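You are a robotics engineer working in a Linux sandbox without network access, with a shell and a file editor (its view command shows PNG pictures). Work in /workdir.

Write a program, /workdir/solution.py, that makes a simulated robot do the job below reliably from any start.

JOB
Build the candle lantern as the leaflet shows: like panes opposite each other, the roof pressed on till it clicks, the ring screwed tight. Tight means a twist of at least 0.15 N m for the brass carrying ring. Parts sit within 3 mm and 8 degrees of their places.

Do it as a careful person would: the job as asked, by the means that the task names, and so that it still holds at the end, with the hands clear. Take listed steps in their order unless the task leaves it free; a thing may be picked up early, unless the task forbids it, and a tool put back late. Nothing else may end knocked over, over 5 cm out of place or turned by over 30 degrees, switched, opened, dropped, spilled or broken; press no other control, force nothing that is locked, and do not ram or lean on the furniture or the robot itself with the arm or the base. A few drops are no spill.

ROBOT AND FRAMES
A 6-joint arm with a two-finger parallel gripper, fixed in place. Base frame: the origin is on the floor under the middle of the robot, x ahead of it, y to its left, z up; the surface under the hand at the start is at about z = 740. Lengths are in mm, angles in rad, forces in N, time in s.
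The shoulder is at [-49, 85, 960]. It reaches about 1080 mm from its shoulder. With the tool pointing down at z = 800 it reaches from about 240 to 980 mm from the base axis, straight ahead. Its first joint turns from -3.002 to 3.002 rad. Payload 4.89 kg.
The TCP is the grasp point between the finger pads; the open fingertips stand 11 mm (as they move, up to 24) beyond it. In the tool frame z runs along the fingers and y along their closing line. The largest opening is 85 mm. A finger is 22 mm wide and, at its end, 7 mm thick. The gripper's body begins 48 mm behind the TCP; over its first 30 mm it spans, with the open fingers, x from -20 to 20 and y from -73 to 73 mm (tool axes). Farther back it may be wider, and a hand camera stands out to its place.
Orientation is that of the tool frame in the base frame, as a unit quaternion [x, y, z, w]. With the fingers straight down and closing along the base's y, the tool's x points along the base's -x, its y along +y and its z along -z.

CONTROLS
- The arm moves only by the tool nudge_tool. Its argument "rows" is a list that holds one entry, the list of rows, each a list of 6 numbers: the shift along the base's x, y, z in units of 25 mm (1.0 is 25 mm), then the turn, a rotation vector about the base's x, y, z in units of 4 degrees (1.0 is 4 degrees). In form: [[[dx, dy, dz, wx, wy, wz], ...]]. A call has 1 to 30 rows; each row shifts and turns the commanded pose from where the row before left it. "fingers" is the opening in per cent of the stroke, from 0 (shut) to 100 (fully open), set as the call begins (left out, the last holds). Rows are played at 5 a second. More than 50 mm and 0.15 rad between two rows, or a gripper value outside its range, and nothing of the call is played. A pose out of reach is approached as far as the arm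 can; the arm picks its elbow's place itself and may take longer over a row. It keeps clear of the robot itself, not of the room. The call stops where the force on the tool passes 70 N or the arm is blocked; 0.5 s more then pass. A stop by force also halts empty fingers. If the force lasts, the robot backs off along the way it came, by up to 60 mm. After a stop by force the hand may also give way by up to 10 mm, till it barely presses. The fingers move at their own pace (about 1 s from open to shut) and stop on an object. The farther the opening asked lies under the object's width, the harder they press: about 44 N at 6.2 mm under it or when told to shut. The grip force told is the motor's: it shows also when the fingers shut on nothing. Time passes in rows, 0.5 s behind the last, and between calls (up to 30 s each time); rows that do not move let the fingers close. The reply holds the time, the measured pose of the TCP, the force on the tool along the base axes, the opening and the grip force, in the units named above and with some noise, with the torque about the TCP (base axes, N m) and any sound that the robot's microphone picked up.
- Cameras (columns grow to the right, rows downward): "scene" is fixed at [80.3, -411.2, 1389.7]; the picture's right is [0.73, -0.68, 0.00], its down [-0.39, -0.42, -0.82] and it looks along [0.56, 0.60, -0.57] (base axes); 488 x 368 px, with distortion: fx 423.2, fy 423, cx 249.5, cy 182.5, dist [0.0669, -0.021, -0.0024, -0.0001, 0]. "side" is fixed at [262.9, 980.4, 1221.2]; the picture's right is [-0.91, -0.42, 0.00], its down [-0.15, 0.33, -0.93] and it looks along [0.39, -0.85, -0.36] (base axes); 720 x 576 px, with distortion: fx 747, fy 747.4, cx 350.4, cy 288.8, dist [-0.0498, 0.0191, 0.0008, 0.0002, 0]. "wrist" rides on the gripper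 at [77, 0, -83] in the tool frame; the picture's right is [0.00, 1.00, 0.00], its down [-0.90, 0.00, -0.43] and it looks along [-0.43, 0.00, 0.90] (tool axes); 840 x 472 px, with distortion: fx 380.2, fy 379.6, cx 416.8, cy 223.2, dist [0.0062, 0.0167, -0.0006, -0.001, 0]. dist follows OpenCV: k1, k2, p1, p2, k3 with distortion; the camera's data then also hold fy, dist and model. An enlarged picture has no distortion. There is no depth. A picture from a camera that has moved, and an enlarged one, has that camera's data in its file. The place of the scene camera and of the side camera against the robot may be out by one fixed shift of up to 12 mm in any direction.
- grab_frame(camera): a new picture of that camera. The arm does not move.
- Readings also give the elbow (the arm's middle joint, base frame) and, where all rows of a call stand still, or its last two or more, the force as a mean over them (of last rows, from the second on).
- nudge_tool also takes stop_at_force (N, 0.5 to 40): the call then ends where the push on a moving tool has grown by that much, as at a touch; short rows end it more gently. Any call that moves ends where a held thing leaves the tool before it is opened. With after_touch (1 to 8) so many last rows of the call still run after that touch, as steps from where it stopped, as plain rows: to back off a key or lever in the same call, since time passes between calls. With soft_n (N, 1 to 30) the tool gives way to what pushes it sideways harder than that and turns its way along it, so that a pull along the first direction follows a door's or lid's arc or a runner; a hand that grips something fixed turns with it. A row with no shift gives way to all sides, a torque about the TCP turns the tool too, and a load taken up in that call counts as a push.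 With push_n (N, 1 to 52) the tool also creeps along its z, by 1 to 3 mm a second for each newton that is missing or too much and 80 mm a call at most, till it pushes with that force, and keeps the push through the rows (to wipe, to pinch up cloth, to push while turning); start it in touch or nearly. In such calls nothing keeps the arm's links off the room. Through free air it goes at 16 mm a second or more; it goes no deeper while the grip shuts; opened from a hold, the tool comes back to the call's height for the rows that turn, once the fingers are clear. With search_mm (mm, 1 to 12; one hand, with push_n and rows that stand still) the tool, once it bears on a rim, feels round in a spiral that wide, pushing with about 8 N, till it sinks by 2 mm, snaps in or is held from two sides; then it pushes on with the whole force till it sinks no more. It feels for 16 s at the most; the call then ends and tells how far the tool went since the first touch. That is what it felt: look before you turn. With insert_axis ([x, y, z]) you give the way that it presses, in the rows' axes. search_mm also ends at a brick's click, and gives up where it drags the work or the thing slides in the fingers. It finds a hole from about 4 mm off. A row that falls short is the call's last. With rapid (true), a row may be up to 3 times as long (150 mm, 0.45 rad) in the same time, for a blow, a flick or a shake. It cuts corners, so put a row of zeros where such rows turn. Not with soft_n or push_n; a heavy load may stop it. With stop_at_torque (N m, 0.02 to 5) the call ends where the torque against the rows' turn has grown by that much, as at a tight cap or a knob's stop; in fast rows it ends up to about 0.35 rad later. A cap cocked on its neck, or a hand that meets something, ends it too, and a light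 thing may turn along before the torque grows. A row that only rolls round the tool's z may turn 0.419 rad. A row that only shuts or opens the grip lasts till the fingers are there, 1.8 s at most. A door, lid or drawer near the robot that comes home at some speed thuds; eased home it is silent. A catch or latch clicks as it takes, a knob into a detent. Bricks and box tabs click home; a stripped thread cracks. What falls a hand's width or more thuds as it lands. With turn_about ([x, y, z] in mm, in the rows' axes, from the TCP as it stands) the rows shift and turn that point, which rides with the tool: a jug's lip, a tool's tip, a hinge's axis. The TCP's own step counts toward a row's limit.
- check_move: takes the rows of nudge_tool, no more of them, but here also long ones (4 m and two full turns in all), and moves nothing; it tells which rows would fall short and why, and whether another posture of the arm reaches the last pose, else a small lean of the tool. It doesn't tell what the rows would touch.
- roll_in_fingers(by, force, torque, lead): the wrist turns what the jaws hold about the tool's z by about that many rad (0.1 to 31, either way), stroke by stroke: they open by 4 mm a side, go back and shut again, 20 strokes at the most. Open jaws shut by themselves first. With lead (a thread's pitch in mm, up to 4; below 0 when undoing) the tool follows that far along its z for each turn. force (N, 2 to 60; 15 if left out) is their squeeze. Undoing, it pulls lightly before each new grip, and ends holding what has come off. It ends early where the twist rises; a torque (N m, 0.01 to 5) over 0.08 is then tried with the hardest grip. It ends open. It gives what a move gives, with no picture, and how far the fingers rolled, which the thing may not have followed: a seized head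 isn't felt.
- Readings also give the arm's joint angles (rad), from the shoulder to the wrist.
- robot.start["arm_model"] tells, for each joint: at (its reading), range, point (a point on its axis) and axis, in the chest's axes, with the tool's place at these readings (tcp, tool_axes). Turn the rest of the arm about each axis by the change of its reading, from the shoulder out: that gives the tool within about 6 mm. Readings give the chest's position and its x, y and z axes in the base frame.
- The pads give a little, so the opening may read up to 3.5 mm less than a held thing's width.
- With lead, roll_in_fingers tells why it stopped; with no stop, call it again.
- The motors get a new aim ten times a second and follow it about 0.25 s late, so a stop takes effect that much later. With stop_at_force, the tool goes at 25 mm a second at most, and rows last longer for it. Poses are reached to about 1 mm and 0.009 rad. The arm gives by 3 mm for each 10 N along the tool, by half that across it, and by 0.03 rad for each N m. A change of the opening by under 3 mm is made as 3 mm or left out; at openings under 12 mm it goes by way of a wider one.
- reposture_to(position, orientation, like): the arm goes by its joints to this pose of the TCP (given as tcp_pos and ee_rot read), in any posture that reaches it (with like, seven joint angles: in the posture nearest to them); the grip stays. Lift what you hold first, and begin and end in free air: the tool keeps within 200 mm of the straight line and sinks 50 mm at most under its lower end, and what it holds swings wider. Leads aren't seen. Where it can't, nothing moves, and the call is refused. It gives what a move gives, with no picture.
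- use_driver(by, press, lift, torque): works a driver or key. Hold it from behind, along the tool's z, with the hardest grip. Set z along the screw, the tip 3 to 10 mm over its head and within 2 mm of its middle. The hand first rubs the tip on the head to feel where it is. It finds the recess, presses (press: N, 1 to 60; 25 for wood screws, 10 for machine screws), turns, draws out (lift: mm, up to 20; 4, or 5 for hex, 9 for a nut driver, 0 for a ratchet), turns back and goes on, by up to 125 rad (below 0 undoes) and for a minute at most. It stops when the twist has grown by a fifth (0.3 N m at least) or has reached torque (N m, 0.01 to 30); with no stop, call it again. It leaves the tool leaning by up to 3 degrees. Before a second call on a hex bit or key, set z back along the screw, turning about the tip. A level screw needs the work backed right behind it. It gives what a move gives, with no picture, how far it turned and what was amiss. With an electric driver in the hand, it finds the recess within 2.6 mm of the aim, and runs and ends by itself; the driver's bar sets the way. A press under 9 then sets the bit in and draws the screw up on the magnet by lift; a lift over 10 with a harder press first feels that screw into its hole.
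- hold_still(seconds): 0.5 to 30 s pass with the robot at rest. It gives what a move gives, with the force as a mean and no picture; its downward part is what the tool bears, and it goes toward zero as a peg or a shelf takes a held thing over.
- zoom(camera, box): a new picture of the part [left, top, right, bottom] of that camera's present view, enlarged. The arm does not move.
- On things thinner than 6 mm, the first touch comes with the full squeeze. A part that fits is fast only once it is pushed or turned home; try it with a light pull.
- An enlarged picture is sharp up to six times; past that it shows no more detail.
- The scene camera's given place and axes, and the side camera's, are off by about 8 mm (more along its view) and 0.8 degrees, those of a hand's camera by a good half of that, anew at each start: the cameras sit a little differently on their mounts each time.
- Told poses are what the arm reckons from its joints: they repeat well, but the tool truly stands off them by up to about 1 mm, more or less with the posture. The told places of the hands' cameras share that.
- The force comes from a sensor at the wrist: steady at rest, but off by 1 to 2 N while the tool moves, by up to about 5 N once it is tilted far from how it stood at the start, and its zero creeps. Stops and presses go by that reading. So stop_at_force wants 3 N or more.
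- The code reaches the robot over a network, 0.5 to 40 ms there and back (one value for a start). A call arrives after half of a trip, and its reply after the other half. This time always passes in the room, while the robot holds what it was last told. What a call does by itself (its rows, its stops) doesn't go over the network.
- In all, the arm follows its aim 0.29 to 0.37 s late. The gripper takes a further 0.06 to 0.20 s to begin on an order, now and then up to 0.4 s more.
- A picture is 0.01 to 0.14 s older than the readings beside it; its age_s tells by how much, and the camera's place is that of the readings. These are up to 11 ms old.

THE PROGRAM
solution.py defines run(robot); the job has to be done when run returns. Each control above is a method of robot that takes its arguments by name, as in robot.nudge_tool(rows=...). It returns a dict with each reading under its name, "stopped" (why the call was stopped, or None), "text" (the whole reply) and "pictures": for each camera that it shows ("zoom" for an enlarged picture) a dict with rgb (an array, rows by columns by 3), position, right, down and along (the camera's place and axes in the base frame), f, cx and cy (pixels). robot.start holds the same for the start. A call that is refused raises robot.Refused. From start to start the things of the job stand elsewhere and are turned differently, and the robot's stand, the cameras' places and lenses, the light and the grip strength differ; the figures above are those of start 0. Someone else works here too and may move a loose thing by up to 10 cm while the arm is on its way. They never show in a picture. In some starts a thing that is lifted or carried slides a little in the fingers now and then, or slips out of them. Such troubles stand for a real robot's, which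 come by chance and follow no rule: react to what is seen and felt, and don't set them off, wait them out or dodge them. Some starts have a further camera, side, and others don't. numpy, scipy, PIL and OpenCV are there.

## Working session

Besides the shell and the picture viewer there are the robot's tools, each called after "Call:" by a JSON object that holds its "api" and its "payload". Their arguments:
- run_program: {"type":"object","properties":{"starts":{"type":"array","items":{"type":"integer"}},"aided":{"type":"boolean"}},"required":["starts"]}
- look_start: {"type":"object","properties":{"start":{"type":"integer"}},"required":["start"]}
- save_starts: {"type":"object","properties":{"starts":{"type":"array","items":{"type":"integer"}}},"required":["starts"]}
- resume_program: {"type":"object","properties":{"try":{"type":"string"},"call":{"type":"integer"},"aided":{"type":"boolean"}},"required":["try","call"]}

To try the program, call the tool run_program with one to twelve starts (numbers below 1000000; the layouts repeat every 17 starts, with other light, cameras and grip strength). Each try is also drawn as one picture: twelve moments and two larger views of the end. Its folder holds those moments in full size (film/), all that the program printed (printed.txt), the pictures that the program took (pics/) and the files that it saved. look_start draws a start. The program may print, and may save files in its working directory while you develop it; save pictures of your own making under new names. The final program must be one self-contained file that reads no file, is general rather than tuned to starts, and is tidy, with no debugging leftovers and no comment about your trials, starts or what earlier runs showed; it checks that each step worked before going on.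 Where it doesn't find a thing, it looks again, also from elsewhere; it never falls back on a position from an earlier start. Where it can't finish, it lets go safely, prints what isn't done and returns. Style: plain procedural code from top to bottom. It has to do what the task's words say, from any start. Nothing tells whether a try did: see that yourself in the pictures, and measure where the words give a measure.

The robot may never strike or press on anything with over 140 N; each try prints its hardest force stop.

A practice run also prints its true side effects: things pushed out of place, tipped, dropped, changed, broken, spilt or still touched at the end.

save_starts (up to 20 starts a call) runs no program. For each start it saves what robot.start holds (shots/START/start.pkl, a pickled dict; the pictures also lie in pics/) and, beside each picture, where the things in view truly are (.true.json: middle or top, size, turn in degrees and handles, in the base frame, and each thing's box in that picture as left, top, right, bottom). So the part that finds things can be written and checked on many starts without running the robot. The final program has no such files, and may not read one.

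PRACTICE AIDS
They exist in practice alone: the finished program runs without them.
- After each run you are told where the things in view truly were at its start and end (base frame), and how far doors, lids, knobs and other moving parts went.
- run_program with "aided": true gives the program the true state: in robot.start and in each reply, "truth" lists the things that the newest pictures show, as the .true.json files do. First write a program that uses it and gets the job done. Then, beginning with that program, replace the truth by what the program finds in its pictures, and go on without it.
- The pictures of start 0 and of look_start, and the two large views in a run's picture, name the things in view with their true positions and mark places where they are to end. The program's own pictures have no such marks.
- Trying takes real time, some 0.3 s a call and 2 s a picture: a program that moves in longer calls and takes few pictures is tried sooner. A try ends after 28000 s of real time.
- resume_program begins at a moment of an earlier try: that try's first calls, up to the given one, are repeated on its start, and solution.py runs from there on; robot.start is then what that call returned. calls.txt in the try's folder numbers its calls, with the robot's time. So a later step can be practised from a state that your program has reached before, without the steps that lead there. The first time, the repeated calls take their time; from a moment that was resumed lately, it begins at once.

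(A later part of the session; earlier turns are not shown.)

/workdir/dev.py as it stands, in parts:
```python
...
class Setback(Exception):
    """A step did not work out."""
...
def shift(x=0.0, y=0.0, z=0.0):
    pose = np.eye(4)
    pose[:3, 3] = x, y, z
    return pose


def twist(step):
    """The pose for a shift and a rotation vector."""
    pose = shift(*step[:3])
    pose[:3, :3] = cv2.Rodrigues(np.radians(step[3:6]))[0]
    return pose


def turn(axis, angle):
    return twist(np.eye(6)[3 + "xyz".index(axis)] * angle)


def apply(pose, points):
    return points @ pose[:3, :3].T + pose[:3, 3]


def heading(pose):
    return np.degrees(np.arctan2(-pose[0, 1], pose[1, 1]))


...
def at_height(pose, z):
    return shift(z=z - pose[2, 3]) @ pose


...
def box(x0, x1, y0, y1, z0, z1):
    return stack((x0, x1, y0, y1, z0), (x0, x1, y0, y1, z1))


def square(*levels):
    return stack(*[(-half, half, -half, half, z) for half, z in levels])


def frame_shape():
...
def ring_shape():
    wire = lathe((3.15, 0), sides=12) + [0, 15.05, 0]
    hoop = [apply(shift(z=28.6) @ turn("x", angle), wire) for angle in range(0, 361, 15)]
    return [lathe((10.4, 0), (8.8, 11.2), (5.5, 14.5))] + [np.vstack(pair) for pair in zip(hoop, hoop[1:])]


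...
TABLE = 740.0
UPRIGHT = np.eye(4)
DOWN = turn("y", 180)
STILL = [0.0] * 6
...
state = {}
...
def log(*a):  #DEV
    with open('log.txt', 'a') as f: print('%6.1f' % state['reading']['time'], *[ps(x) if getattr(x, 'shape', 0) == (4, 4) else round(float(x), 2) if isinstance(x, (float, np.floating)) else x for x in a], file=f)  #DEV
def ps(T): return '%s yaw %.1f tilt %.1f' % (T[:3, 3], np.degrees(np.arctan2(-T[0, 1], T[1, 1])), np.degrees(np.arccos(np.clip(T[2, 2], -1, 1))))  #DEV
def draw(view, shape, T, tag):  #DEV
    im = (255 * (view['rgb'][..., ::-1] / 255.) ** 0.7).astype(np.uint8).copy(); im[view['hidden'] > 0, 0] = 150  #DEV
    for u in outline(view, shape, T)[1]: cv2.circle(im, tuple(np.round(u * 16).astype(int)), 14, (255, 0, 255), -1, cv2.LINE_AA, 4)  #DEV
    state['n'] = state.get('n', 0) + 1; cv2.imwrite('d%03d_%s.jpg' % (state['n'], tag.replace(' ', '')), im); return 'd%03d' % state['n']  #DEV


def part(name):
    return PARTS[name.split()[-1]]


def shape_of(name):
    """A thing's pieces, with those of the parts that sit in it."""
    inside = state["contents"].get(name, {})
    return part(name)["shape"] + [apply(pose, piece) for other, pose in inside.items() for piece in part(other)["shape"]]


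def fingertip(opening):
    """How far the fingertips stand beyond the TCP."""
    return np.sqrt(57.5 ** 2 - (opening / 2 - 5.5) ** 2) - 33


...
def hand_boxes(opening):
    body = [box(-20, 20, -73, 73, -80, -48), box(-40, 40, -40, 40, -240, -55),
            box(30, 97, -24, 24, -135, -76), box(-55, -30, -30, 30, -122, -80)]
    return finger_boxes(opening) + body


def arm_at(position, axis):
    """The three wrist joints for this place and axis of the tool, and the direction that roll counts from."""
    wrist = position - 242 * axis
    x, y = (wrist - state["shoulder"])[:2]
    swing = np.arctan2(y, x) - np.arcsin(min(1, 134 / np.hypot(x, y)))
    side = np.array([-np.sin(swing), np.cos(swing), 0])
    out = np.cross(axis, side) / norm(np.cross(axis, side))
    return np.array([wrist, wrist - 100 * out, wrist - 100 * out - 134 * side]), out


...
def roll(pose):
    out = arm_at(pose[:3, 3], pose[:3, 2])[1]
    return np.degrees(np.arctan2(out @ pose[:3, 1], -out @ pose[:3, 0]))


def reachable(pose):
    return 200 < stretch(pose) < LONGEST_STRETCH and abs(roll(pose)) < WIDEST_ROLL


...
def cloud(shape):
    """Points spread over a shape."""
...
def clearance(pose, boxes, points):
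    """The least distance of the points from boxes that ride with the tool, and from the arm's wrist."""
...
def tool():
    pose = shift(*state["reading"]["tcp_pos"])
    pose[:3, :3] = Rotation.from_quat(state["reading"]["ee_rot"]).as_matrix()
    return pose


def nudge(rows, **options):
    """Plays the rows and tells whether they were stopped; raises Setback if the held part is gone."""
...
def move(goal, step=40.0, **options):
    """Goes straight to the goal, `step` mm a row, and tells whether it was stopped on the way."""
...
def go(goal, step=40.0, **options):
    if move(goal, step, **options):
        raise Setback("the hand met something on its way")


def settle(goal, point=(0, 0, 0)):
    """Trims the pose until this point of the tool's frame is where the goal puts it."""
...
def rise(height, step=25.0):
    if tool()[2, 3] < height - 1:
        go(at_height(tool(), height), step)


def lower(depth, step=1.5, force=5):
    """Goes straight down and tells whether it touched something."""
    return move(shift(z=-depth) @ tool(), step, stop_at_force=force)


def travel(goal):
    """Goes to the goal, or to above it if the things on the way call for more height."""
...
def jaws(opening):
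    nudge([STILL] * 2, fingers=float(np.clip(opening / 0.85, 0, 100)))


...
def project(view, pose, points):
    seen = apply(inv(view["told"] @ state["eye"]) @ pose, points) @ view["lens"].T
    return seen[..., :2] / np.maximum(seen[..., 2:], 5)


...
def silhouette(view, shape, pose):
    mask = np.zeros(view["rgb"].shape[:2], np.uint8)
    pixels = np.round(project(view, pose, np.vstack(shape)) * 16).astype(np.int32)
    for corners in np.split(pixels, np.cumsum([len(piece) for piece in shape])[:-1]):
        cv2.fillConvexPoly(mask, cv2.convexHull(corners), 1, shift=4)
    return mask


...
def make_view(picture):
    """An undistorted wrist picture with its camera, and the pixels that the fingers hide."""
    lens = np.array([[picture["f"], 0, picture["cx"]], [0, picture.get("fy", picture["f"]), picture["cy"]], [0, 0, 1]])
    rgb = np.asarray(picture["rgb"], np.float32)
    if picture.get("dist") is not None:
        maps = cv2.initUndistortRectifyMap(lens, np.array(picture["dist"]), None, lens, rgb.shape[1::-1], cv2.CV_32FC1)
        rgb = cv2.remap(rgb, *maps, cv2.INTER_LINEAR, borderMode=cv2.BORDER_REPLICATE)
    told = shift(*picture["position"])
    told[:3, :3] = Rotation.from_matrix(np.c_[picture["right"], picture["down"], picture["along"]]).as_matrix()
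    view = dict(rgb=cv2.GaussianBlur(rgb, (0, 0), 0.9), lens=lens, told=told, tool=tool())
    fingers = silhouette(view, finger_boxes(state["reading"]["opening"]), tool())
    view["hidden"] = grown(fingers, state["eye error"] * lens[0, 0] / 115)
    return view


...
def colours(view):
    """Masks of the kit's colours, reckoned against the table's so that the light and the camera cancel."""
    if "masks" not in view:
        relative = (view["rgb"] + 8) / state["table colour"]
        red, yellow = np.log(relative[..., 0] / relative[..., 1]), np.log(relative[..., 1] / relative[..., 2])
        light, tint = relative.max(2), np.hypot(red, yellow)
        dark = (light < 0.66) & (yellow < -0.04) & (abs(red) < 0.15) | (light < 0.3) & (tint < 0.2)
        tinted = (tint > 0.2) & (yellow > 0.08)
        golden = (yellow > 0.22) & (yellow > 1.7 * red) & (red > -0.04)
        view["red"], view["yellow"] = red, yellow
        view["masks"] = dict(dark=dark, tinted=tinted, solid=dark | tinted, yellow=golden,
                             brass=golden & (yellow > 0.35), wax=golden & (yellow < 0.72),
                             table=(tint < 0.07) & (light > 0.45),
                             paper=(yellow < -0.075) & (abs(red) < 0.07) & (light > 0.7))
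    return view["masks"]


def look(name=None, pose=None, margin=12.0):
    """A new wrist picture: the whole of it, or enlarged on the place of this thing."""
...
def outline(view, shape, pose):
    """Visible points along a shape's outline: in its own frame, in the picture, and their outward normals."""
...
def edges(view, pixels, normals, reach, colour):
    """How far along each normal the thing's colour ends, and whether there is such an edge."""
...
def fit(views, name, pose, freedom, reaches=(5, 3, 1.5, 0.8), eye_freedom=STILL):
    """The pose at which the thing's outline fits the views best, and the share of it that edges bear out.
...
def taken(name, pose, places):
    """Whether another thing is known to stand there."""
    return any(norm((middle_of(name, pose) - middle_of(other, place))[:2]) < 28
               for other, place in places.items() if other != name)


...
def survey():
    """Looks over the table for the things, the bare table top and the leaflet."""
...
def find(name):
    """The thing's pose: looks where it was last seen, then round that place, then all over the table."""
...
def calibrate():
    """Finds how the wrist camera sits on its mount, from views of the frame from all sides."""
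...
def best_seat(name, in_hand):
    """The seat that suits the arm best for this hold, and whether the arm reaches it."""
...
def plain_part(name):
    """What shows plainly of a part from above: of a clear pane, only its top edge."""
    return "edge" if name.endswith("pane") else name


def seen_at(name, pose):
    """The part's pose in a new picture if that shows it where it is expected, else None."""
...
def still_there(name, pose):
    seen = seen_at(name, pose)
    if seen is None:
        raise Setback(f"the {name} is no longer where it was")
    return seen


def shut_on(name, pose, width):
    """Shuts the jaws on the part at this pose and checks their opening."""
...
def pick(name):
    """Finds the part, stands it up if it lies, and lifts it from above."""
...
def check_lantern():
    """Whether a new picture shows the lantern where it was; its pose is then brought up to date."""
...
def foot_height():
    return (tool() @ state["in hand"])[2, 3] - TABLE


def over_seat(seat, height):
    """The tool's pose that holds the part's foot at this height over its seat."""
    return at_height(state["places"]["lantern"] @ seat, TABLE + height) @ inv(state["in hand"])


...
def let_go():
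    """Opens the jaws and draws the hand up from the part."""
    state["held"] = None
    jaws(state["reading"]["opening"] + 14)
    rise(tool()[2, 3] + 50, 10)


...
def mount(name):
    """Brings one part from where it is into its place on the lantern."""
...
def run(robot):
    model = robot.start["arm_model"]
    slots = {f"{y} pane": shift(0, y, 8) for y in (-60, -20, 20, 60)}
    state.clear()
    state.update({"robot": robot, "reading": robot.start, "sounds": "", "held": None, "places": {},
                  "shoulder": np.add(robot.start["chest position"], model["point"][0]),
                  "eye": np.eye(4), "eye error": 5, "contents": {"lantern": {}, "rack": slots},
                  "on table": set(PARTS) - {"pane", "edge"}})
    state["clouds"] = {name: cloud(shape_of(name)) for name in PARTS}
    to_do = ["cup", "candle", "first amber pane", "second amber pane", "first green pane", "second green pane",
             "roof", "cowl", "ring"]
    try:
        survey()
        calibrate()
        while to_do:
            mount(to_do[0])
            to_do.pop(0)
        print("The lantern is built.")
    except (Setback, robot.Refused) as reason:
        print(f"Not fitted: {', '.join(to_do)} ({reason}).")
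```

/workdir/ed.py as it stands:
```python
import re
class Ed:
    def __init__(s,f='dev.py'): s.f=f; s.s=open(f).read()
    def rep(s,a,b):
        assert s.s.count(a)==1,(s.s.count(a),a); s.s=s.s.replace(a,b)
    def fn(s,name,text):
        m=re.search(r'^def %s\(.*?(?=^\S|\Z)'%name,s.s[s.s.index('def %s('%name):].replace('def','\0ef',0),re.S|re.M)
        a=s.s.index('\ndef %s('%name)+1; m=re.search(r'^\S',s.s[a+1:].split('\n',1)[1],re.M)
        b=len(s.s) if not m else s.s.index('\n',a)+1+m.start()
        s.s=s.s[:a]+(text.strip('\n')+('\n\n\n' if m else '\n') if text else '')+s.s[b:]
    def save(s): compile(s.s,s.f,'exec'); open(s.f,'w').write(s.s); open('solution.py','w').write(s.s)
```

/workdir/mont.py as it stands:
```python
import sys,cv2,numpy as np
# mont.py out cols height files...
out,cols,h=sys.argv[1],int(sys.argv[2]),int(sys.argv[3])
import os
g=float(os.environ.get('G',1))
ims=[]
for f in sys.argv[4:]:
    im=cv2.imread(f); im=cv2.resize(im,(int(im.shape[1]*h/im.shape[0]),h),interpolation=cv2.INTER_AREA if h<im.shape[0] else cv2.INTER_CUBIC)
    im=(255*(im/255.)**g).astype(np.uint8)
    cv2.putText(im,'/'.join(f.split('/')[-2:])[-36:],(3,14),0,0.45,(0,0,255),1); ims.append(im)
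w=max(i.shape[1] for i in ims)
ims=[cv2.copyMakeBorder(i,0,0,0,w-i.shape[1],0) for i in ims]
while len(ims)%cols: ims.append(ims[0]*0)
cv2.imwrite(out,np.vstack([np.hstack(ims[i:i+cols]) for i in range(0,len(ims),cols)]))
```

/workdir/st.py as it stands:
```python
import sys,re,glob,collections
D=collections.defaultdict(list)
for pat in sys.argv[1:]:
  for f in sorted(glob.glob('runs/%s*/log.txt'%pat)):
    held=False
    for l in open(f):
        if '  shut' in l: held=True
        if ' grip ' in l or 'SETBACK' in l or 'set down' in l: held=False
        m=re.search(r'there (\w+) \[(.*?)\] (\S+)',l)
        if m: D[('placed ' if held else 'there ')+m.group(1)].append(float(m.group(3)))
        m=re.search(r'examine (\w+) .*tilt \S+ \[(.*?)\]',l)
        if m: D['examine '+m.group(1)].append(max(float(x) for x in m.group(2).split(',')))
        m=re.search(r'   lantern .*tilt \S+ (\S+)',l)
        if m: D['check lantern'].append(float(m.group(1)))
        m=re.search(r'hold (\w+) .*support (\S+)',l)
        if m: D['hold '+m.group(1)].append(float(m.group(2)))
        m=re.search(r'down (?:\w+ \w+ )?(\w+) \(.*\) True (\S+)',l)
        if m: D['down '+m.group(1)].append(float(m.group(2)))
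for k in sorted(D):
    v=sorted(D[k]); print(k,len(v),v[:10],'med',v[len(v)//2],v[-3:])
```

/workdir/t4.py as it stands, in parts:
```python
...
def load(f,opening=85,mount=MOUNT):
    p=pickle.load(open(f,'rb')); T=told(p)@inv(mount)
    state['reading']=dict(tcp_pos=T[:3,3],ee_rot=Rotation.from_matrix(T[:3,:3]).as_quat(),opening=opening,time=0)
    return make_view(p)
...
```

View /workdir/v/a.png

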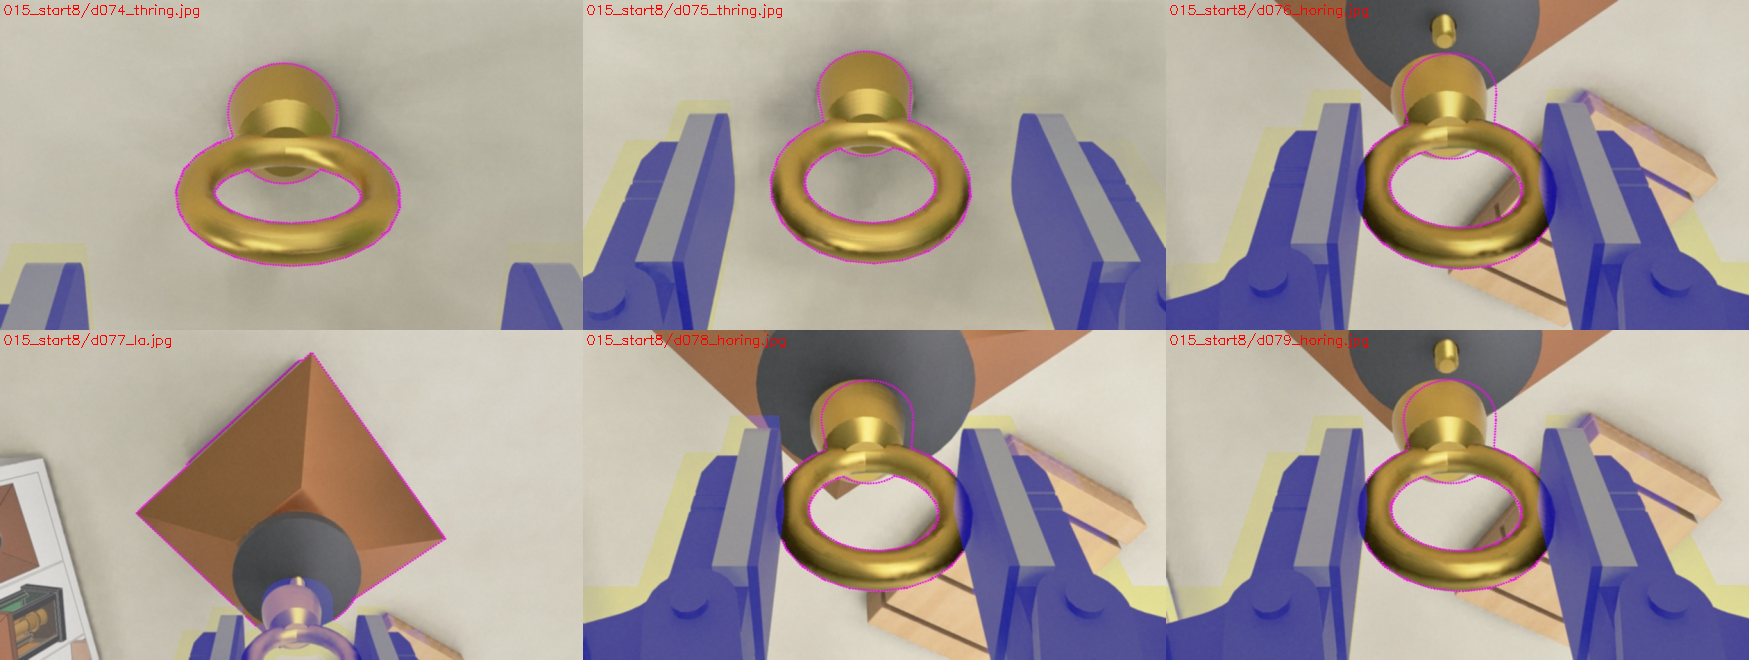

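```bash
cd /workdir && rm -f v/a.png; ls runs/015_start4 | grep -E "rack" | tr '\n' ' '; python3 mont.py v/a.png 3 330 runs/015_start11/d031_hoedge.jpg runs/015_start6/d036_hoedge.jpg runs/015_start9/d008_hocup.jpg runs/015_start9/d015_hocandle.jpg $(ls runs/015_start8/*hocowl.jpg | head -1) $(ls runs/015_start4/*exrack.jpg | tail -1); tail -12 runs/015_start4/log.txt | cut -c1-200
```

```text
d022_exrack.jpg d029_exrack.jpg d036_exrack.jpg d039_exrack.jpg d046_exrack.jpg d047_exrack.jpg d048_exrack.jpg d049_exrack.jpg d050_exrack.jpg d051_exrack.jpg d052_exrack.jpg d053_exrack.jpg  407.7 examine rack [693.7 616.7 740. ] yaw -167.9 tilt 0.0 [0.74, 0.76, 0.76] d050
 407.7 redness [2.3]
 407.7 SETBACK the second green pane is not in the rack
 411.0 examine rack [694.1 616.5 740. ] yaw -167.9 tilt 0.0 [0.7, 0.72, 0.72] d051
 411.0 redness [2.3]
 411.0 SETBACK the second green pane is not in the rack
 414.5 examine rack [693.8 616.6 740. ] yaw -167.9 tilt 0.0 [0.73, 0.74, 0.74] d052
 414.5 redness [2.3]
 414.5 SETBACK the second green pane is not in the rack
 417.8 examine rack [694.  616.4 740. ] yaw -167.9 tilt 0.0 [0.75, 0.78, 0.77] d053
 417.8 redness [2.3]
 417.8 SETBACK the second green pane is not in the rack
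```

View /workdir/v/a.png

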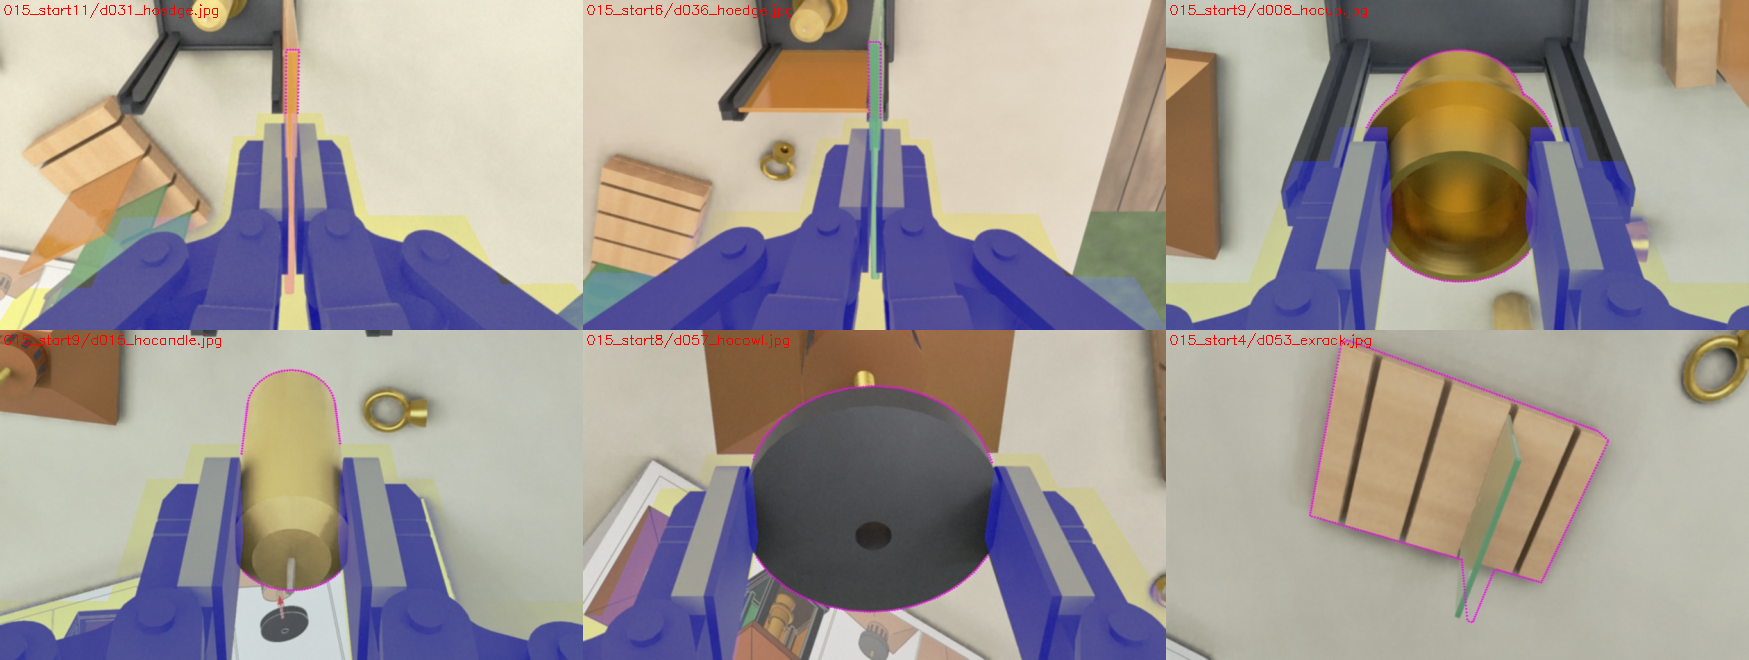

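```bash
cd /workdir && grep -h redness runs/01[45]_*/log.txt | cut -c8- | awk 'NF>=5' | head -20
cat > t6.py <<'EOF'
"""offline: views of a run's pictures. open_run(dir) sets eye/table colour; pic(k) gives k-th picture taken by the program (1-based)"""
import json, glob, re, os, io
import dev
from dev import *
dev.log=lambda *a: None
dev.draw0=dev.draw
dev.draw=lambda *a: ''
R={}
def told(p):
    T=shift(*p['position']); T[:3,:3]=Rotation.from_matrix(np.c_[p['right'],p['down'],p['along']]).as_matrix(); return T
def nums(s): return np.array([float(x) for x in s.replace(',',' ').split()])
def open_run(d):
    state.clear(); state.update(eye=np.eye(4),held=None,places={},shoulder=np.array([60,0,960.]),contents={'lantern':{},'rack':{f'{y} pane':shift(0,y,8) for y in (-60,-20,20,60)}}); state['eye error']=5
    L=open(d+'/log.txt').read(); R['log']=L
    state['table colour']=nums(re.search(r'table \[(.*?)\]',L).group(1))
    m=re.search(r'calibrated .* tilt \S+ \S+ \[(.*?)\] \[(.*?)\]',L)
    if m: state['eye']=twist(np.r_[nums(m.group(1)),nums(m.group(2))/10]); state['eye error']=0.7
    R['files']=[f for f in sorted(glob.glob(d+'/pics/*.json'),key=lambda f:int(os.path.basename(f).split('_')[0])) if '/000_' not in f and 'true' not in f]
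    M=shift(76.8,0.9,-83.7); M[:3,:3]=Rotation.from_matrix(np.c_[[0.0018,1,-0.0005],[-0.9021,0.0014,-0.4315],[-0.4315,0.0012,0.9021]]).as_matrix()
    R['mount']=pickle.load(open(d+'/mount.pkl','rb')) if os.path.exists(d+'/mount.pkl') else M
def pic(k,opening=85):
    f=R['files'][k-1]; p=json.load(open(f)); p['rgb']=cv2.imread(f[:-4]+'png')[...,::-1]
    T=told(p)@inv(R['mount'])
    state['reading']=dict(tcp_pos=T[:3,3],ee_rot=Rotation.from_matrix(T[:3,:3]).as_quat(),opening=opening,time=0)
    return make_view(p)
def pose_of(line):
    m=re.search(r'\[(.*?)\] yaw (\S+) tilt (\S+)',line); return shift(*nums(m.group(1)))@turn('z',float(m.group(2)))@turn('y',float(m.group(3)))
def show(view,items):
    im=(255*(view['rgb'][...,::-1]/255.)**0.7).astype(np.uint8).copy()
    for shape,T in items:
        for u in outline(view,shape,T)[1]: cv2.circle(im,tuple(np.round(u*16).astype(int)),14,(255,0,255),-1,cv2.LINE_AA,4)
    return im
def sheet(ims,cols=3,h=330,f='v/a.png'):
    ims=[cv2.resize(i,(int(h*840/472),h),interpolation=cv2.INTER_AREA) for i in ims]; ims+=[np.zeros_like(ims[0])]*(-len(ims)%cols)
    cv2.imwrite(f,np.vstack([np.hstack(ims[k:k+cols]) for k in range(0,len(ims),cols)]))
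def index_of(d,dn):
    """old runs: the picture number of an overlay"""
    ov=cv2.resize(cv2.imread(glob.glob(d+'/'+dn+'_*')[0])[...,1],(84,47),interpolation=cv2.INTER_AREA).astype(float)
    if R.get('thumbs_of')!=d:
        R['thumbs_of']=d; R['thumbs']=[255*(cv2.resize(cv2.imread(f[:-4]+'png')[...,1],(84,47),interpolation=cv2.INTER_AREA)/255.)**.7 for f in R['files']]
    return 1+int(np.argmin([abs(t-ov).mean() for t in R['thumbs']]))
EOF
cat > t7.py <<'EOF'
from t6 import *
ims=[]
for d in ['runs/015_start4','runs/015_start7','runs/015_start11']:
    open_run(d)
    ls=[l for l in R['log'].split('\n') if 'examine rack' in l]
    for l in (ls[0],):
        v=pic(index_of(d,l.split()[-1]),36); colours(v)
        ims+=[show(v,[]),cv2.applyColorMap(np.clip(128+v['red']*180,0,255).astype(np.uint8),cv2.COLORMAP_JET),cv2.applyColorMap(np.clip(v['yellow']*255,0,255).astype(np.uint8),cv2.COLORMAP_JET)]
sheet(ims)
EOF
rm -f v/a.png; python3 t7.py
```

```text
redness [ 4.3  3.7 -5.3 -5.6]
redness [ 3.9 -5.3 -5.5]
redness [-4.8 -4.9  3.8  3.9]
redness [ 4.   3.9 -4.9 -4.7]
redness [ 3.9 -4.9 -4.6]
redness [-4.6 -5.1  4.   4.1]
redness [-4.6 -5.2  4. ]
redness [-4.8 -4.8  3.7  3.8]
redness [ 4.2  3.9 -4.4 -4.6]
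redness [ 3.8 -4.4 -4.7]
redness [-4.9 -4.7  3.7  3.8]
redness [ 4.   3.8 -5.  -5.2]
redness [ 3.9 -5.  -5.2]
```

View /workdir/v/a.png

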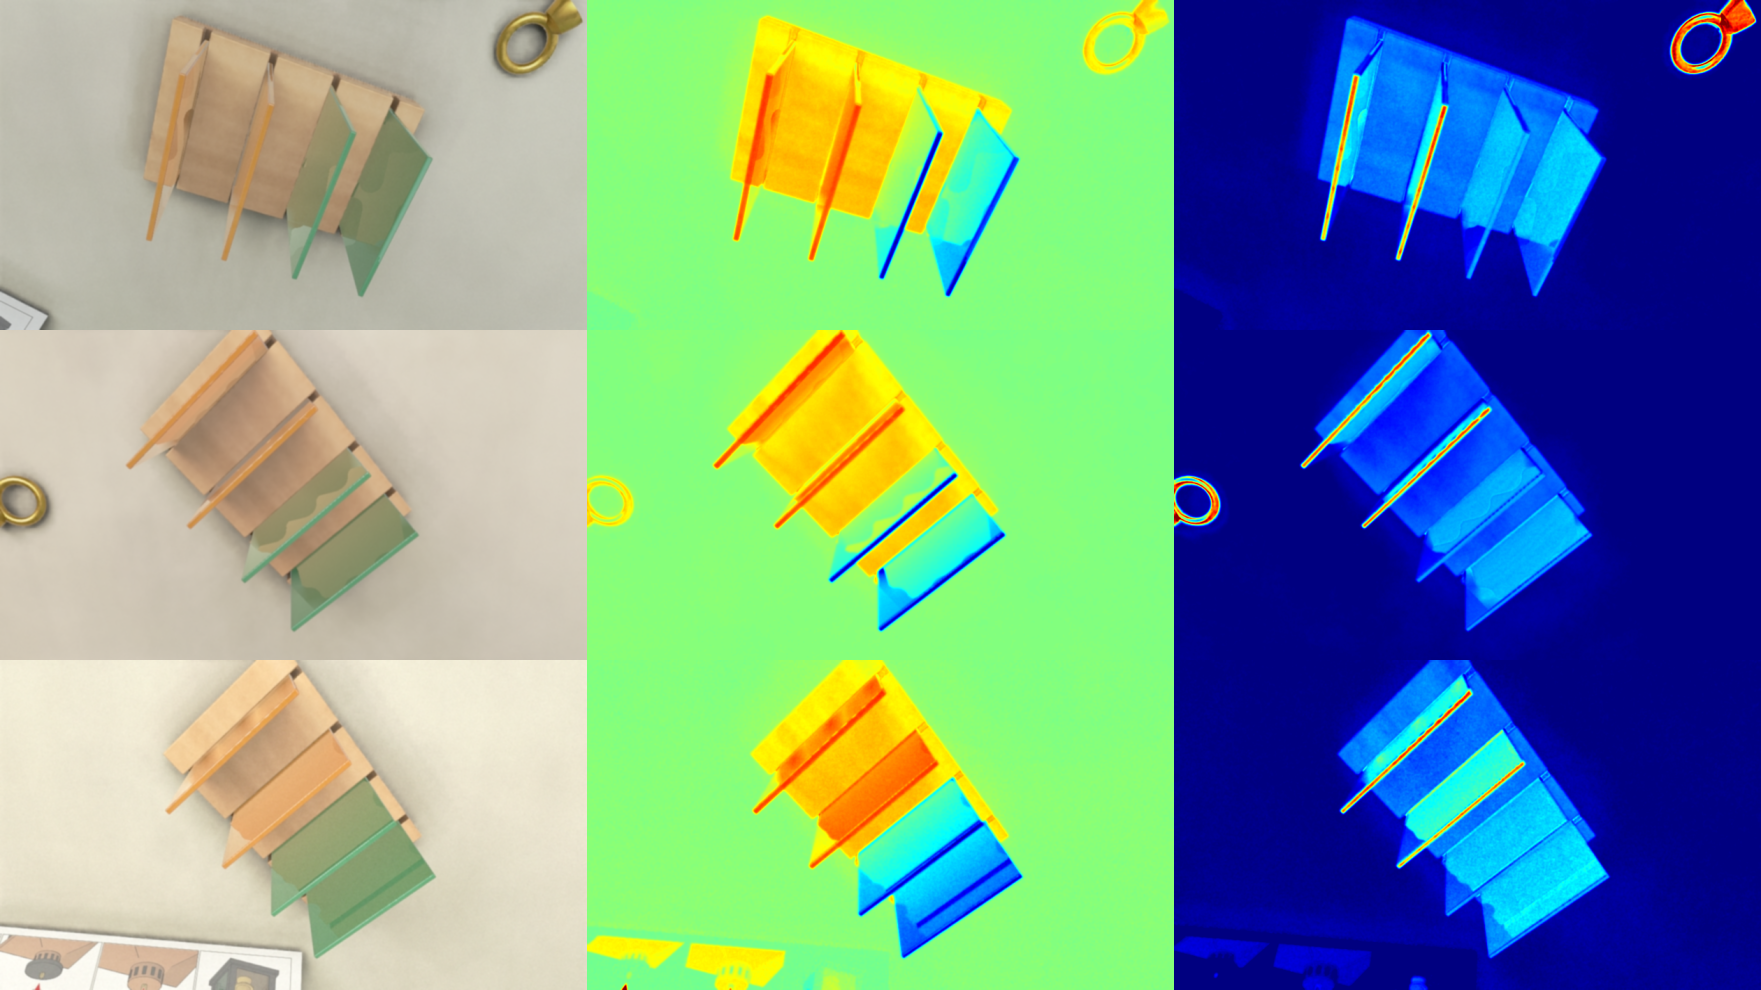

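```bash
cd /workdir && cp dev.py dev_v1.py && cat > e1.py <<'EOF'
from ed import Ed
e=Ed()
e.rep('''    """A step did not work out."""
''','''    """A step did not work out and may be tried again."""


class Stuck(Exception):
    """The job cannot go on."""
''')
e.rep('''def lathe(''','''def upright(pose):
    return shift(*pose[:3, 3]) @ turn("z", heading(pose))


def lathe(''')
e.rep("pivot = shift(*pose[:3, 3]) @ turn(\"z\", heading(pose))\n    local","pivot = upright(pose)\n    local")
e.rep("UPRIGHT = np.eye(4)\n","")
e.rep("project(view, UPRIGHT, cells)","project(view, np.eye(4), cells)")
e.rep("WIDEST_ROLL = 165\n","WIDEST_ROLL = 165\nRACK_SLOTS = (-60, -20, 20, 60)\nTIGHT = 0.3\n")
a=e.s.index("# shape: convex pieces."); b=e.s.index("state = {}")
e.s=e.s[:a]+'''# shape: convex pieces. period: the turn after which it looks the same when upright (0 if round).
# pivot, girth: where along its axis it is gripped when it lies, and how wide it is there.
# rests: the tilts at which it can rest, each with the pivot's height.
# width, hold, grips: for the grip from above, the opening, the fingertips' height over the foot, and
# the turn between two such grips. play: how far it may shift and turn in that grip.
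# mouth, bears, seat: the foot's height where it meets its place, where it bears on it, and when home.
PARTS = {
    "lantern": dict(shape=frame_shape(), colour="solid", period=90, pivot=0, rests={0: 0}),
    "rack": dict(shape=[box(-50, 50, -80, 80, 0, 24)], colour="tinted", period=360, pivot=0, rests={0: 0}),
    "cup": dict(shape=[lathe((16, 0), (16, 3), (13, 14)), lathe((13, 14), (21, 21), (21, 24)),
                       lathe((15.5, 24), (15.5, 40))],
                colour="brass", period=0, pivot=22.5, girth=42, rests={0: 22.5, 77: 20.8, 109: 20.3, 180: 17.5},
                width=31, hold=27, grips=15, play=(0.7, 0.5, 8, 0, 0.7, 0), mouth=28, bears=14, seat=14),
    "candle": dict(shape=[lathe((10, 0), (11, 2), (11, 52), (7, 56))],
                   colour="wax", period=0, pivot=32, girth=22, rests={0: 32, 90: 11, 180: 24},
                   width=22, hold=32, grips=15, play=(1, 0.5, 8, 0, 1.5, 0), mouth=54, bears=38, seat=38),
    "pane": dict(shape=[box(-43, 43, -1.5, 1.5, 0, 104)], colour="tinted",
                 width=3, hold=84, grips=180, mouth=122, bears=14, seat=14),
    "edge": dict(shape=[box(-43, 43, -1.5, 1.5, 103.8, 104)], colour="tinted", pivot=104, play=(0, 1, 8, 0, 0, 0.3)),
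    "roof": dict(shape=[square((60, 0), (60, 9), (21, 36)), lathe((19.2, 36), (19.2, 58)),
                        lathe((2.8, 58), (2.8, 79), (2, 80))],
                 colour="tinted", period=90, pivot=0, rests={0: 0},
                 width=38, hold=37.5, grips=90, play=(2.5, 1, 8, 0.4, 2.5, 6), mouth=122, bears=116, seat=114),
    "cowl": dict(shape=[lathe((27, 0), (27, 8), (7, 13))],
                 colour="dark", period=0, pivot=5, girth=54, rests={0: 5, 90: 27, 180: 8},
                 width=54, hold=1.5, grips=15, play=(0.7, 0.5, 8, 0, 0.7, 0), mouth=194, bears=172, seat=172),
    "ring": dict(shape=ring_shape(), colour="yellow", period=180, pivot=28.6, girth=37.5, rests={0: 28.6, 99.4: 5.8},
                 width=37.5, hold=18, grips=180, play=(2, 3, 8, 5, 4, 2), mouth=194, bears=191.3, seat=185),
}

'''+e.s[b:]
# dev picture numbers
e.rep("    state['n'] = state.get('n', 0) + 1; cv2.imwrite('d%03d_%s.jpg' % (state['n'], tag.replace(' ', '')), im); return 'd%03d' % state['n']  #DEV",
      "    cv2.imwrite('d%03d_%s.jpg' % (view['n'], tag.replace(' ', '')), im); return 'd%03d' % view['n']  #DEV")
e.rep("    fingers = silhouette(view, finger_boxes","    state['n'] = view['n'] = state.get('n', 0) + 1  #DEV\n    if view['n'] == 1 and 'robot' in state: pickle.dump(inv(tool()) @ told, open('mount.pkl', 'wb'))  #DEV\n    fingers = silhouette(view, finger_boxes")
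e.rep('''    fits = [fit([view], name, start, (8, 8, 0, 0, 0, 8)) for start in starts]''',
'''    unsure = state["eye error"] > 1
    fits = [fit([view], name, start, (8, 8, 10 * unsure, unsure, unsure, 8), (5, 5, 3, 1.5, 0.8)) for start in starts]''')
e.rep("    return pose if support > 0.62 else None\n","    return pose if support > 0.6 else None\n")
e.rep('raise Setback(f"the {name} is not to be seen")','raise Stuck(f"the {name} is not to be seen")')
e.rep('''        pose = find("lantern")
        views = []''','''        pose = at_height(upright(find("lantern")), TABLE)
        views = []''')
e.rep("        if support > 0.62:\n","        if support > 0.5:\n")
e.rep('raise Setback("the views of the frame do not agree")','raise Stuck("the views of the frame do not agree")')
e.rep("(14, 10, 6, 3, 1.5, 0.8), (5, 5, 5, 1, 1, 1))","(16, 14, 10, 6, 3, 1.5, 0.8), (5, 5, 8, 1, 1, 1))")
e.fn('find_pane','''
def panes_in_rack(rack):
    """The panes in the rack's slots with their poses in its frame, told by the colour of their top edges."""
    view = look("rack", rack)
    colours(view)
    edge, panes = np.linspace((-43, 0, 104), (43, 0, 104), 87), {}
    for slot in RACK_SLOTS:
        poses = [shift(along, slot, 8) @ turn("x", lean) for along in range(-15, 16) for lean in np.arange(-5, 5.1, 0.25)]
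        x, y = project(view, rack, np.array([apply(pose, edge) for pose in poses])).astype(np.float32).transpose(2, 0, 1)
        for colour, tint in (("amber", view["yellow"] / 0.5), ("green", view["red"] / -0.33)):
            strength = cv2.remap(tint, x, y, cv2.INTER_LINEAR, borderMode=cv2.BORDER_REPLICATE).mean(1)
            if strength.max() > 0.7: log('  slot', slot, colour, strength.max(), poses[strength.argmax()])  #DEV
            if strength.max() > 1:
                pose, support = fit([view], "edge", rack @ poses[strength.argmax()], (2, 1, 0, 0, 0, 0.5), (2, 1.2, 0.8))
                log('     ', inv(rack) @ pose, support)  #DEV
                if support > 0.4:
                    panes[f"{slot} {colour} pane"] = inv(rack) @ pose
    return panes


def find_pane(name):
    """The slot and the pose of a pane of this name's colour in the rack."""
    rack = find("rack")
    state["contents"]["rack"] = panes_in_rack(rack)
    for slot, pose in state["contents"]["rack"].items():
        if slot.split()[1] in name:
            return slot, rack @ pose
    raise Setback(f"the {name} is not in the rack")
''')
e.rep('''def choose_grip(''','''def top_grip(name, lean=0):
    """The tool's pose, in the part's frame, for the grip from above."""
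    hold = shift(z=part(name)["hold"] + 11 * abs(np.sin(np.radians(lean))))
    return hold @ turn("y", lean) @ shift(z=fingertip(part(name)["width"])) @ DOWN


def choose_grip(''')
e.rep('''            hold = shift(z=part(name)["hold"] + 11 * abs(np.sin(np.radians(lean))))
            grip = hold @ turn("y", lean) @ shift(z=fingertip(part(name)["width"])) @ DOWN
            turned = pose @ turn("z", yaw)
            if reachable(shift(z=35) @ turned @ grip) and best_seat(name, inv(grip))[1]:
                room = clearance(turned @ grip, hand_boxes(opening), points)
                merit = min(room, 20) + 5 * min(room, 3) - abs(lean) - abs(roll(turned @ grip)) / 40
                options.append((merit, turned, turned @ grip))
''','''            grip = upright(pose) @ turn("z", yaw) @ top_grip(name, lean)
            if reachable(shift(z=35) @ grip) and best_seat(name, inv(top_grip(name, lean)))[1]:
                room = clearance(grip, hand_boxes(opening), points)
                merit = min(room, 20) + 5 * min(room, 3) - abs(lean) - abs(roll(grip)) / 40
                options.append((merit, pose @ turn("z", yaw), grip))
''')
e.rep('''    shut_on(name, still_there(name, pose), width)
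''','''    shut_on(name, still_there(name, pose), width)
    state["taken from"] = tool() @ state["in hand"]
''')
e.rep('''    state["taken from"] = grip
    rise(grip[2, 3] + 30, 8)''','''    rise(grip[2, 3] + 30, 8)''')
e.rep('''    state["taken from"] = here @ grip
''','')
e.rep('''        state["taken from"] = grip
''','')
e.fn('check_hold','''
def check_hold():
    """Looks at the part in the fingers and records how it has slid or turned in them."""
    name, expected = plain_part(state["held"]), tool() @ state["in hand"]
    view, play, pivot = look(name, expected), part(name)["play"], shift(z=part(name)["pivot"])
    slides, reach = ((0,), 5) if name == "edge" else ((0, 4, 8, 12, -4), 2)
    turns = [np.eye(4)] + [turn(axis, angle) for axis, loose in zip("xyz", play[3:]) if loose > 3 for angle in (-5, 5)]
    fits = [fit([view], name, shift(z=-slide) @ expected @ pivot @ turned @ inv(pivot), play, (reach, reach, 1.2, 0.8))
            for slide in slides for turned in turns]
    pose, support = max(fits, key=lambda entry: entry[1] - 0.003 * norm(entry[0][:3, 3] - expected[:3, 3]))
    log('  hold', name, inv(expected) @ pose, 'support', support, draw(view, shape_of(name), pose, 'ho' + name))  #DEV
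    if support > (0.4 if name == "edge" else 0.6):
        state["in hand"] = inv(tool()) @ pose
''')
e.fn('insert','''
def insert(name):
    """Lowers the held part into its place, trying a little to the side if it meets the rim; gives the seat."""
    mouth, bears = part(name)["mouth"], part(name)["bears"]
    slack = min(0.75 * (mouth - bears), 7)
    for offset in ((0, 0), (0, 0), (0, 0), (1.5, 0), (-1.5, 0), (0, 1.5), (0, -1.5)):
        seat = best_seat(name, state["in hand"])[0]
        travel(over_seat(seat, mouth + 20))
        check_hold()
        go(over_seat(seat, max(mouth, 122) + 12), 5, stop_at_force=8)
        if not check_lantern():
            find("lantern")
            continue
        aim = over_seat(seat @ shift(*offset), mouth + 4)
        touched = move(aim, 4, stop_at_force=6)
        if not touched:
            settle(aim, state["in hand"][:3, 3])
            touched = lower(min(14, mouth - bears + 9), 1.2)
        if not touched and foot_height() > bears + 12:
            touched = lower(foot_height() - bears - 10, 3, 10)
        if not touched and foot_height() > bears - 3:
            touched = lower(foot_height() - bears + 10, 1.5, 8)
        log('  down', name, offset, touched, foot_height() - bears, state['reading']['ft_force'])  #DEV
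        if touched and abs(foot_height() - bears) > slack:
            check_hold()
        if touched and abs(foot_height() - bears) <= slack:
            keep = state['places']['lantern']; log('  bottom', name); check_lantern(); state['places']['lantern'] = keep  #DEV
            return seat
        rise(tool()[2, 3] + mouth + 10 - foot_height(), 5)
    raise Setback(f"the {name} does not go into its place")
''')
e.fn('press_roof','''
def press_roof():
    """Presses ever harder until the roof clicks, then eases off; tells whether it clicked."""
    for force in (15, 25, 35, 45, 52, 52):
        if not state["clicked"]:
            nudge([STILL] * 8, push_n=force)
            log('  press', force, foot_height(), state['reading']['ft_force'])  #DEV
    nudge([STILL] * 8, push_n=2)
    log('  eased', foot_height(), state['reading']['ft_force'])  #DEV
    return state["clicked"]
''')
e.rep('''    state["sounds"] += " ".join(line for line in reading["text"].splitlines() if line.startswith("heard"))
''','''    heard = " ".join(line for line in reading["text"].splitlines() if line.startswith("heard"))
    state["clicked"] |= "snap" in heard or "click" in heard
''')
e.fn('set_down','''
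def set_down(goal):
    """Lowers the held part until it bears, where the tool is near the goal, and lets it go."""
    name = state["held"]
    if not move(shift(z=20) @ goal, 4, stop_at_force=5):
        settle(shift(z=20) @ goal, state["in hand"][:3, 3])
        lower(30, 1, 4)
    if name in state["places"]:
        state["places"][name] = tool() @ state["in hand"]
    log('  set down', tool() @ state['in hand'], tool()[2, 3] - goal[2, 3])  #DEV
    let_go()


def free_hand():
    """Draws the hand up and, if it holds a part, puts that back where it was taken."""
    rise(min(tool()[2, 3] + 40, TABLE + 330), 10)
    if state["held"]:
        goal = state["taken from"] @ inv(state["in hand"])
        travel(goal)
        set_down(goal)
''')
e.fn('screw_ring','''
def half_turn(pressing):
    """Turns the held ring by half a turn, in small steps once the twist rises; tells whether it came tight."""
    end, unloaded = roll(tool()) + 180, state["unloaded twist"]
    axis = (tool() @ state["in hand"] - tool())[:3, 3].tolist()
    for call in range(60):
        rest, felt = end - roll(tool()), state["reading"]["moment"][2] - unloaded
        log('  turn', rest, felt, tool(), state['reading']['ft_force'], state['reading']['opening']) if call else 0  #DEV
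        if felt > TIGHT:
            return True
        if felt > 0.12:
            nudge([[0, 0, 0, 0, 0, -3 / 4], STILL, STILL], turn_about=axis)
        elif rest > 3:
            count = min(30, int(rest / 6) + 1)
            lead, press = (0, {"push_n": 4}) if pressing else (rest / 360, {})
            nudge([[0, 0, -lead / 25 / count, 0, 0, -rest / 4 / count]] * count, turn_about=axis, stop_at_torque=0.1, **press)
        else:
            break
    return False


def screw_ring():
    """Screws the ring down the stud, with a new grip after each half turn; tells whether it came tight."""
    ring = upright(tool() @ state["in hand"])
    state["unloaded twist"] = state["reading"]["moment"][2]
    for stroke in range(18):
        if half_turn(pressing=stroke < 2):
            log('  tight at stroke', stroke)  #DEV
            return True
        state["held"] = None
        jaws(part("ring")["width"] + 12.5)
        ring = shift(z=-0.5) @ ring
        go(ring @ top_grip("ring"))
        settle(ring @ top_grip("ring"))
        shut_on("ring", ring, part("ring")["width"])
    return False
''')
e.fn('mount','''
def place(name):
    """Puts the held part in its place, makes it fast, lets go and checks that it stays; gives its pose in the lantern."""
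    state["clicked"] = False
    seat = insert(name)
    fast = press_roof() if name == "roof" else screw_ring() if name == "ring" else True
    if name == "ring":
        seat = at_height(upright(inv(state["places"]["lantern"]) @ tool() @ state["in hand"]), part(name)["seat"])
    let_go()
    if not fast:
        raise Stuck(f"the {name} does not come fast")
    if seen_at(name, state["places"]["lantern"] @ seat) is None:
        raise Setback(f"the {name} is not in its place")
    return seat


def mount(name):
    """Brings one part from where it is into its place on the lantern."""
    for attempt in range(8):
        try:
            if attempt:
                free_hand()
            pick(name)
            state["contents"]["lantern"][name] = place(name)
            break
        except Setback as setback:
            log('SETBACK', setback)  #DEV
            print(f"Setback: {setback}.")
    else:
        raise Stuck(f"the {name} could not be fitted")
    state["places"].pop(name, None)
    state["on table"].discard(name)
    state["clouds"]["lantern"] = cloud(shape_of("lantern"))


def give_up():
    """Leaves the hand empty, open and high over the table."""
    try:
        free_hand()
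        rise(TABLE + 330)
        jaws(85)
    except (Setback, state["robot"].Refused) as reason:
        print(f"The hand could not be drawn clear: {reason}.")
''')
e.fn('run','''
def run(robot):
    shoulder = np.add(robot.start["chest position"], robot.start["arm_model"]["point"][0])
    panes = {f"{slot} pane": shift(0, slot, 8) for slot in RACK_SLOTS}
    state.clear()
    state.update({"robot": robot, "reading": robot.start, "shoulder": shoulder, "clicked": False, "held": None,
                  "eye": np.eye(4), "eye error": 5, "places": {}, "contents": {"lantern": {}, "rack": panes},
                  "on table": set(PARTS) - {"pane", "edge"}})
    state["clouds"] = {name: cloud(shape_of(name)) for name in PARTS}
    to_do = ["cup", "candle", "first amber pane", "second amber pane", "first green pane", "second green pane",
             "roof", "cowl", "ring"]
    try:
        survey()
        calibrate()
        while to_do:
            mount(to_do[0])
            to_do.pop(0)
            find("lantern")
        print("The lantern is built.")
    except (Setback, Stuck, robot.Refused) as reason:
        print(f"Stopped: {reason}. Not fitted: {', '.join(to_do) or 'nothing'}.")
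        give_up()
''')
e.save()
EOF
python3 e1.py && cat > t8.py <<'EOF'
from t6 import *
dev.log=lambda *a: print(*[ps(x) if getattr(x,'shape',0)==(4,4) else round(float(x),2) if isinstance(x,(float,np.floating)) else x for x in a])
for d in ['runs/015_start4','runs/015_start7','runs/015_start11']:
    open_run(d)
    ls=[l for l in R['log'].split('\n') if 'examine rack' in l]
    for l in (ls[0],ls[-1]):
        v=pic(index_of(d,l.split()[-1])+1,36); dev.look=lambda *a: v
        t=time.time(); print(d,list(panes_in_rack(pose_of(l))),time.time()-t)
EOF
python3 t8.py
```

```text
  slot -60 green 1.56 [  0. -60.   8.] yaw -0.0 tilt 0.5
      [  0.1 -60.8   8. ] yaw -0.1 tilt 0.5 0.98
  slot -20 green 1.89 [  0. -20.   8.] yaw -0.0 tilt 0.0
      [  0.1 -19.8   8. ] yaw -0.0 tilt 0.0 1.0
  slot 20 amber 1.5 [ 1. 20.  8.] yaw -0.0 tilt 0.0
      [ 0.5 20.1  8. ] yaw 0.1 tilt 0.0 0.91
  slot 60 amber 1.46 [ 1. 60.  8.] yaw -0.0 tilt 0.0
      [ 0.3 59.9  8. ] yaw 0.0 tilt 0.0 0.98
runs/015_start4 ['-60 green pane', '-20 green pane', '20 amber pane', '60 amber pane'] 0.18079519271850586
  slot -20 green 1.89 [  0. -20.   8.] yaw -0.0 tilt 4.0
      [ -0. -20.   8.] yaw 0.0 tilt 4.0 1.0
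runs/015_start4 ['-20 green pane'] 0.14954376220703125
  slot -60 amber 1.54 [ -1. -60.   8.] yaw -0.0 tilt 0.2
      [ -0.6 -60.    8. ] yaw 0.0 tilt 0.2 0.94
  slot -20 amber 1.53 [ -1. -20.   8.] yaw -0.0 tilt 0.2
      [ -0.5 -20.4   8. ] yaw 0.1 tilt 0.2 0.9
  slot 20 green 1.84 [ 1. 20.  8.] yaw -0.0 tilt 0.0
      [ 0.2 20.   8. ] yaw 0.0 tilt 0.0 0.76
  slot 60 green 1.87 [ 0. 60.  8.] yaw -0.0 tilt 0.0
      [ 0.2 59.9  8. ] yaw 0.0 tilt 0.0 0.98
runs/015_start7 ['-60 amber pane', '-20 amber pane', '20 green pane', '60 green pane'] 0.17821073532104492
  slot 20 green 1.89 [ 1. 20.  8.] yaw -0.0 tilt 0.0
      [ 0.3 19.8  8. ] yaw 0.0 tilt 0.0 0.9
runs/015_start7 ['20 green pane'] 0.14014840126037598
  slot -60 amber 1.59 [ -1. -60.   8.] yaw -0.0 tilt 0.0
      [ -0.3 -60.    8. ] yaw 0.0 tilt 0.0 0.63
  slot -20 amber 1.44 [ -1. -20.   8.] yaw -0.0 tilt 0.0
      [ -0.2 -20.1   8. ] yaw -0.1 tilt 0.0 0.87
  slot 20 green 1.84 [ 0. 20.  8.] yaw -0.0 tilt 0.0
      [-0.1 19.9  8. ] yaw -0.1 tilt 0.0 0.98
  slot 60 green 1.76 [ 0. 60.  8.] yaw -0.0 tilt 0.0
      [ 0.  59.9  8. ] yaw -0.1 tilt 0.0 0.98
runs/015_start11 ['-60 amber pane', '-20 amber pane', '20 green pane', '60 green pane'] 0.1780083179473877
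  slot 60 green 1.73 [ 0. 60.  8.] yaw -0.0 tilt 0.0
      [ 0.3 60.1  8. ] yaw -0.0 tilt 0.0 0.99
runs/015_start11 ['60 green pane'] 0.14986944198608398
```

```bash
cd /workdir && cat > e2.py <<'EOF'
from ed import Ed
e=Ed()
e.rep("(2, 1, 0, 0, 0, 0.5), (2, 1.2, 0.8))","(2, 0.3, 0, 0.6, 0, 0.5), (2, 1.2, 0.8))")
e.rep('''    still_there(name, pose)
    go(shift(z=2) @ grip, 3, stop_at_force=5)''','''    correction = shift(*(still_there(name, pose) - pose)[:2, 3])
    pose, grip = correction @ pose, correction @ grip
    go(shift(z=2) @ grip, 3, stop_at_force=5)''')
e.save()
EOF
python3 e2.py
```

```text
(no output)
```

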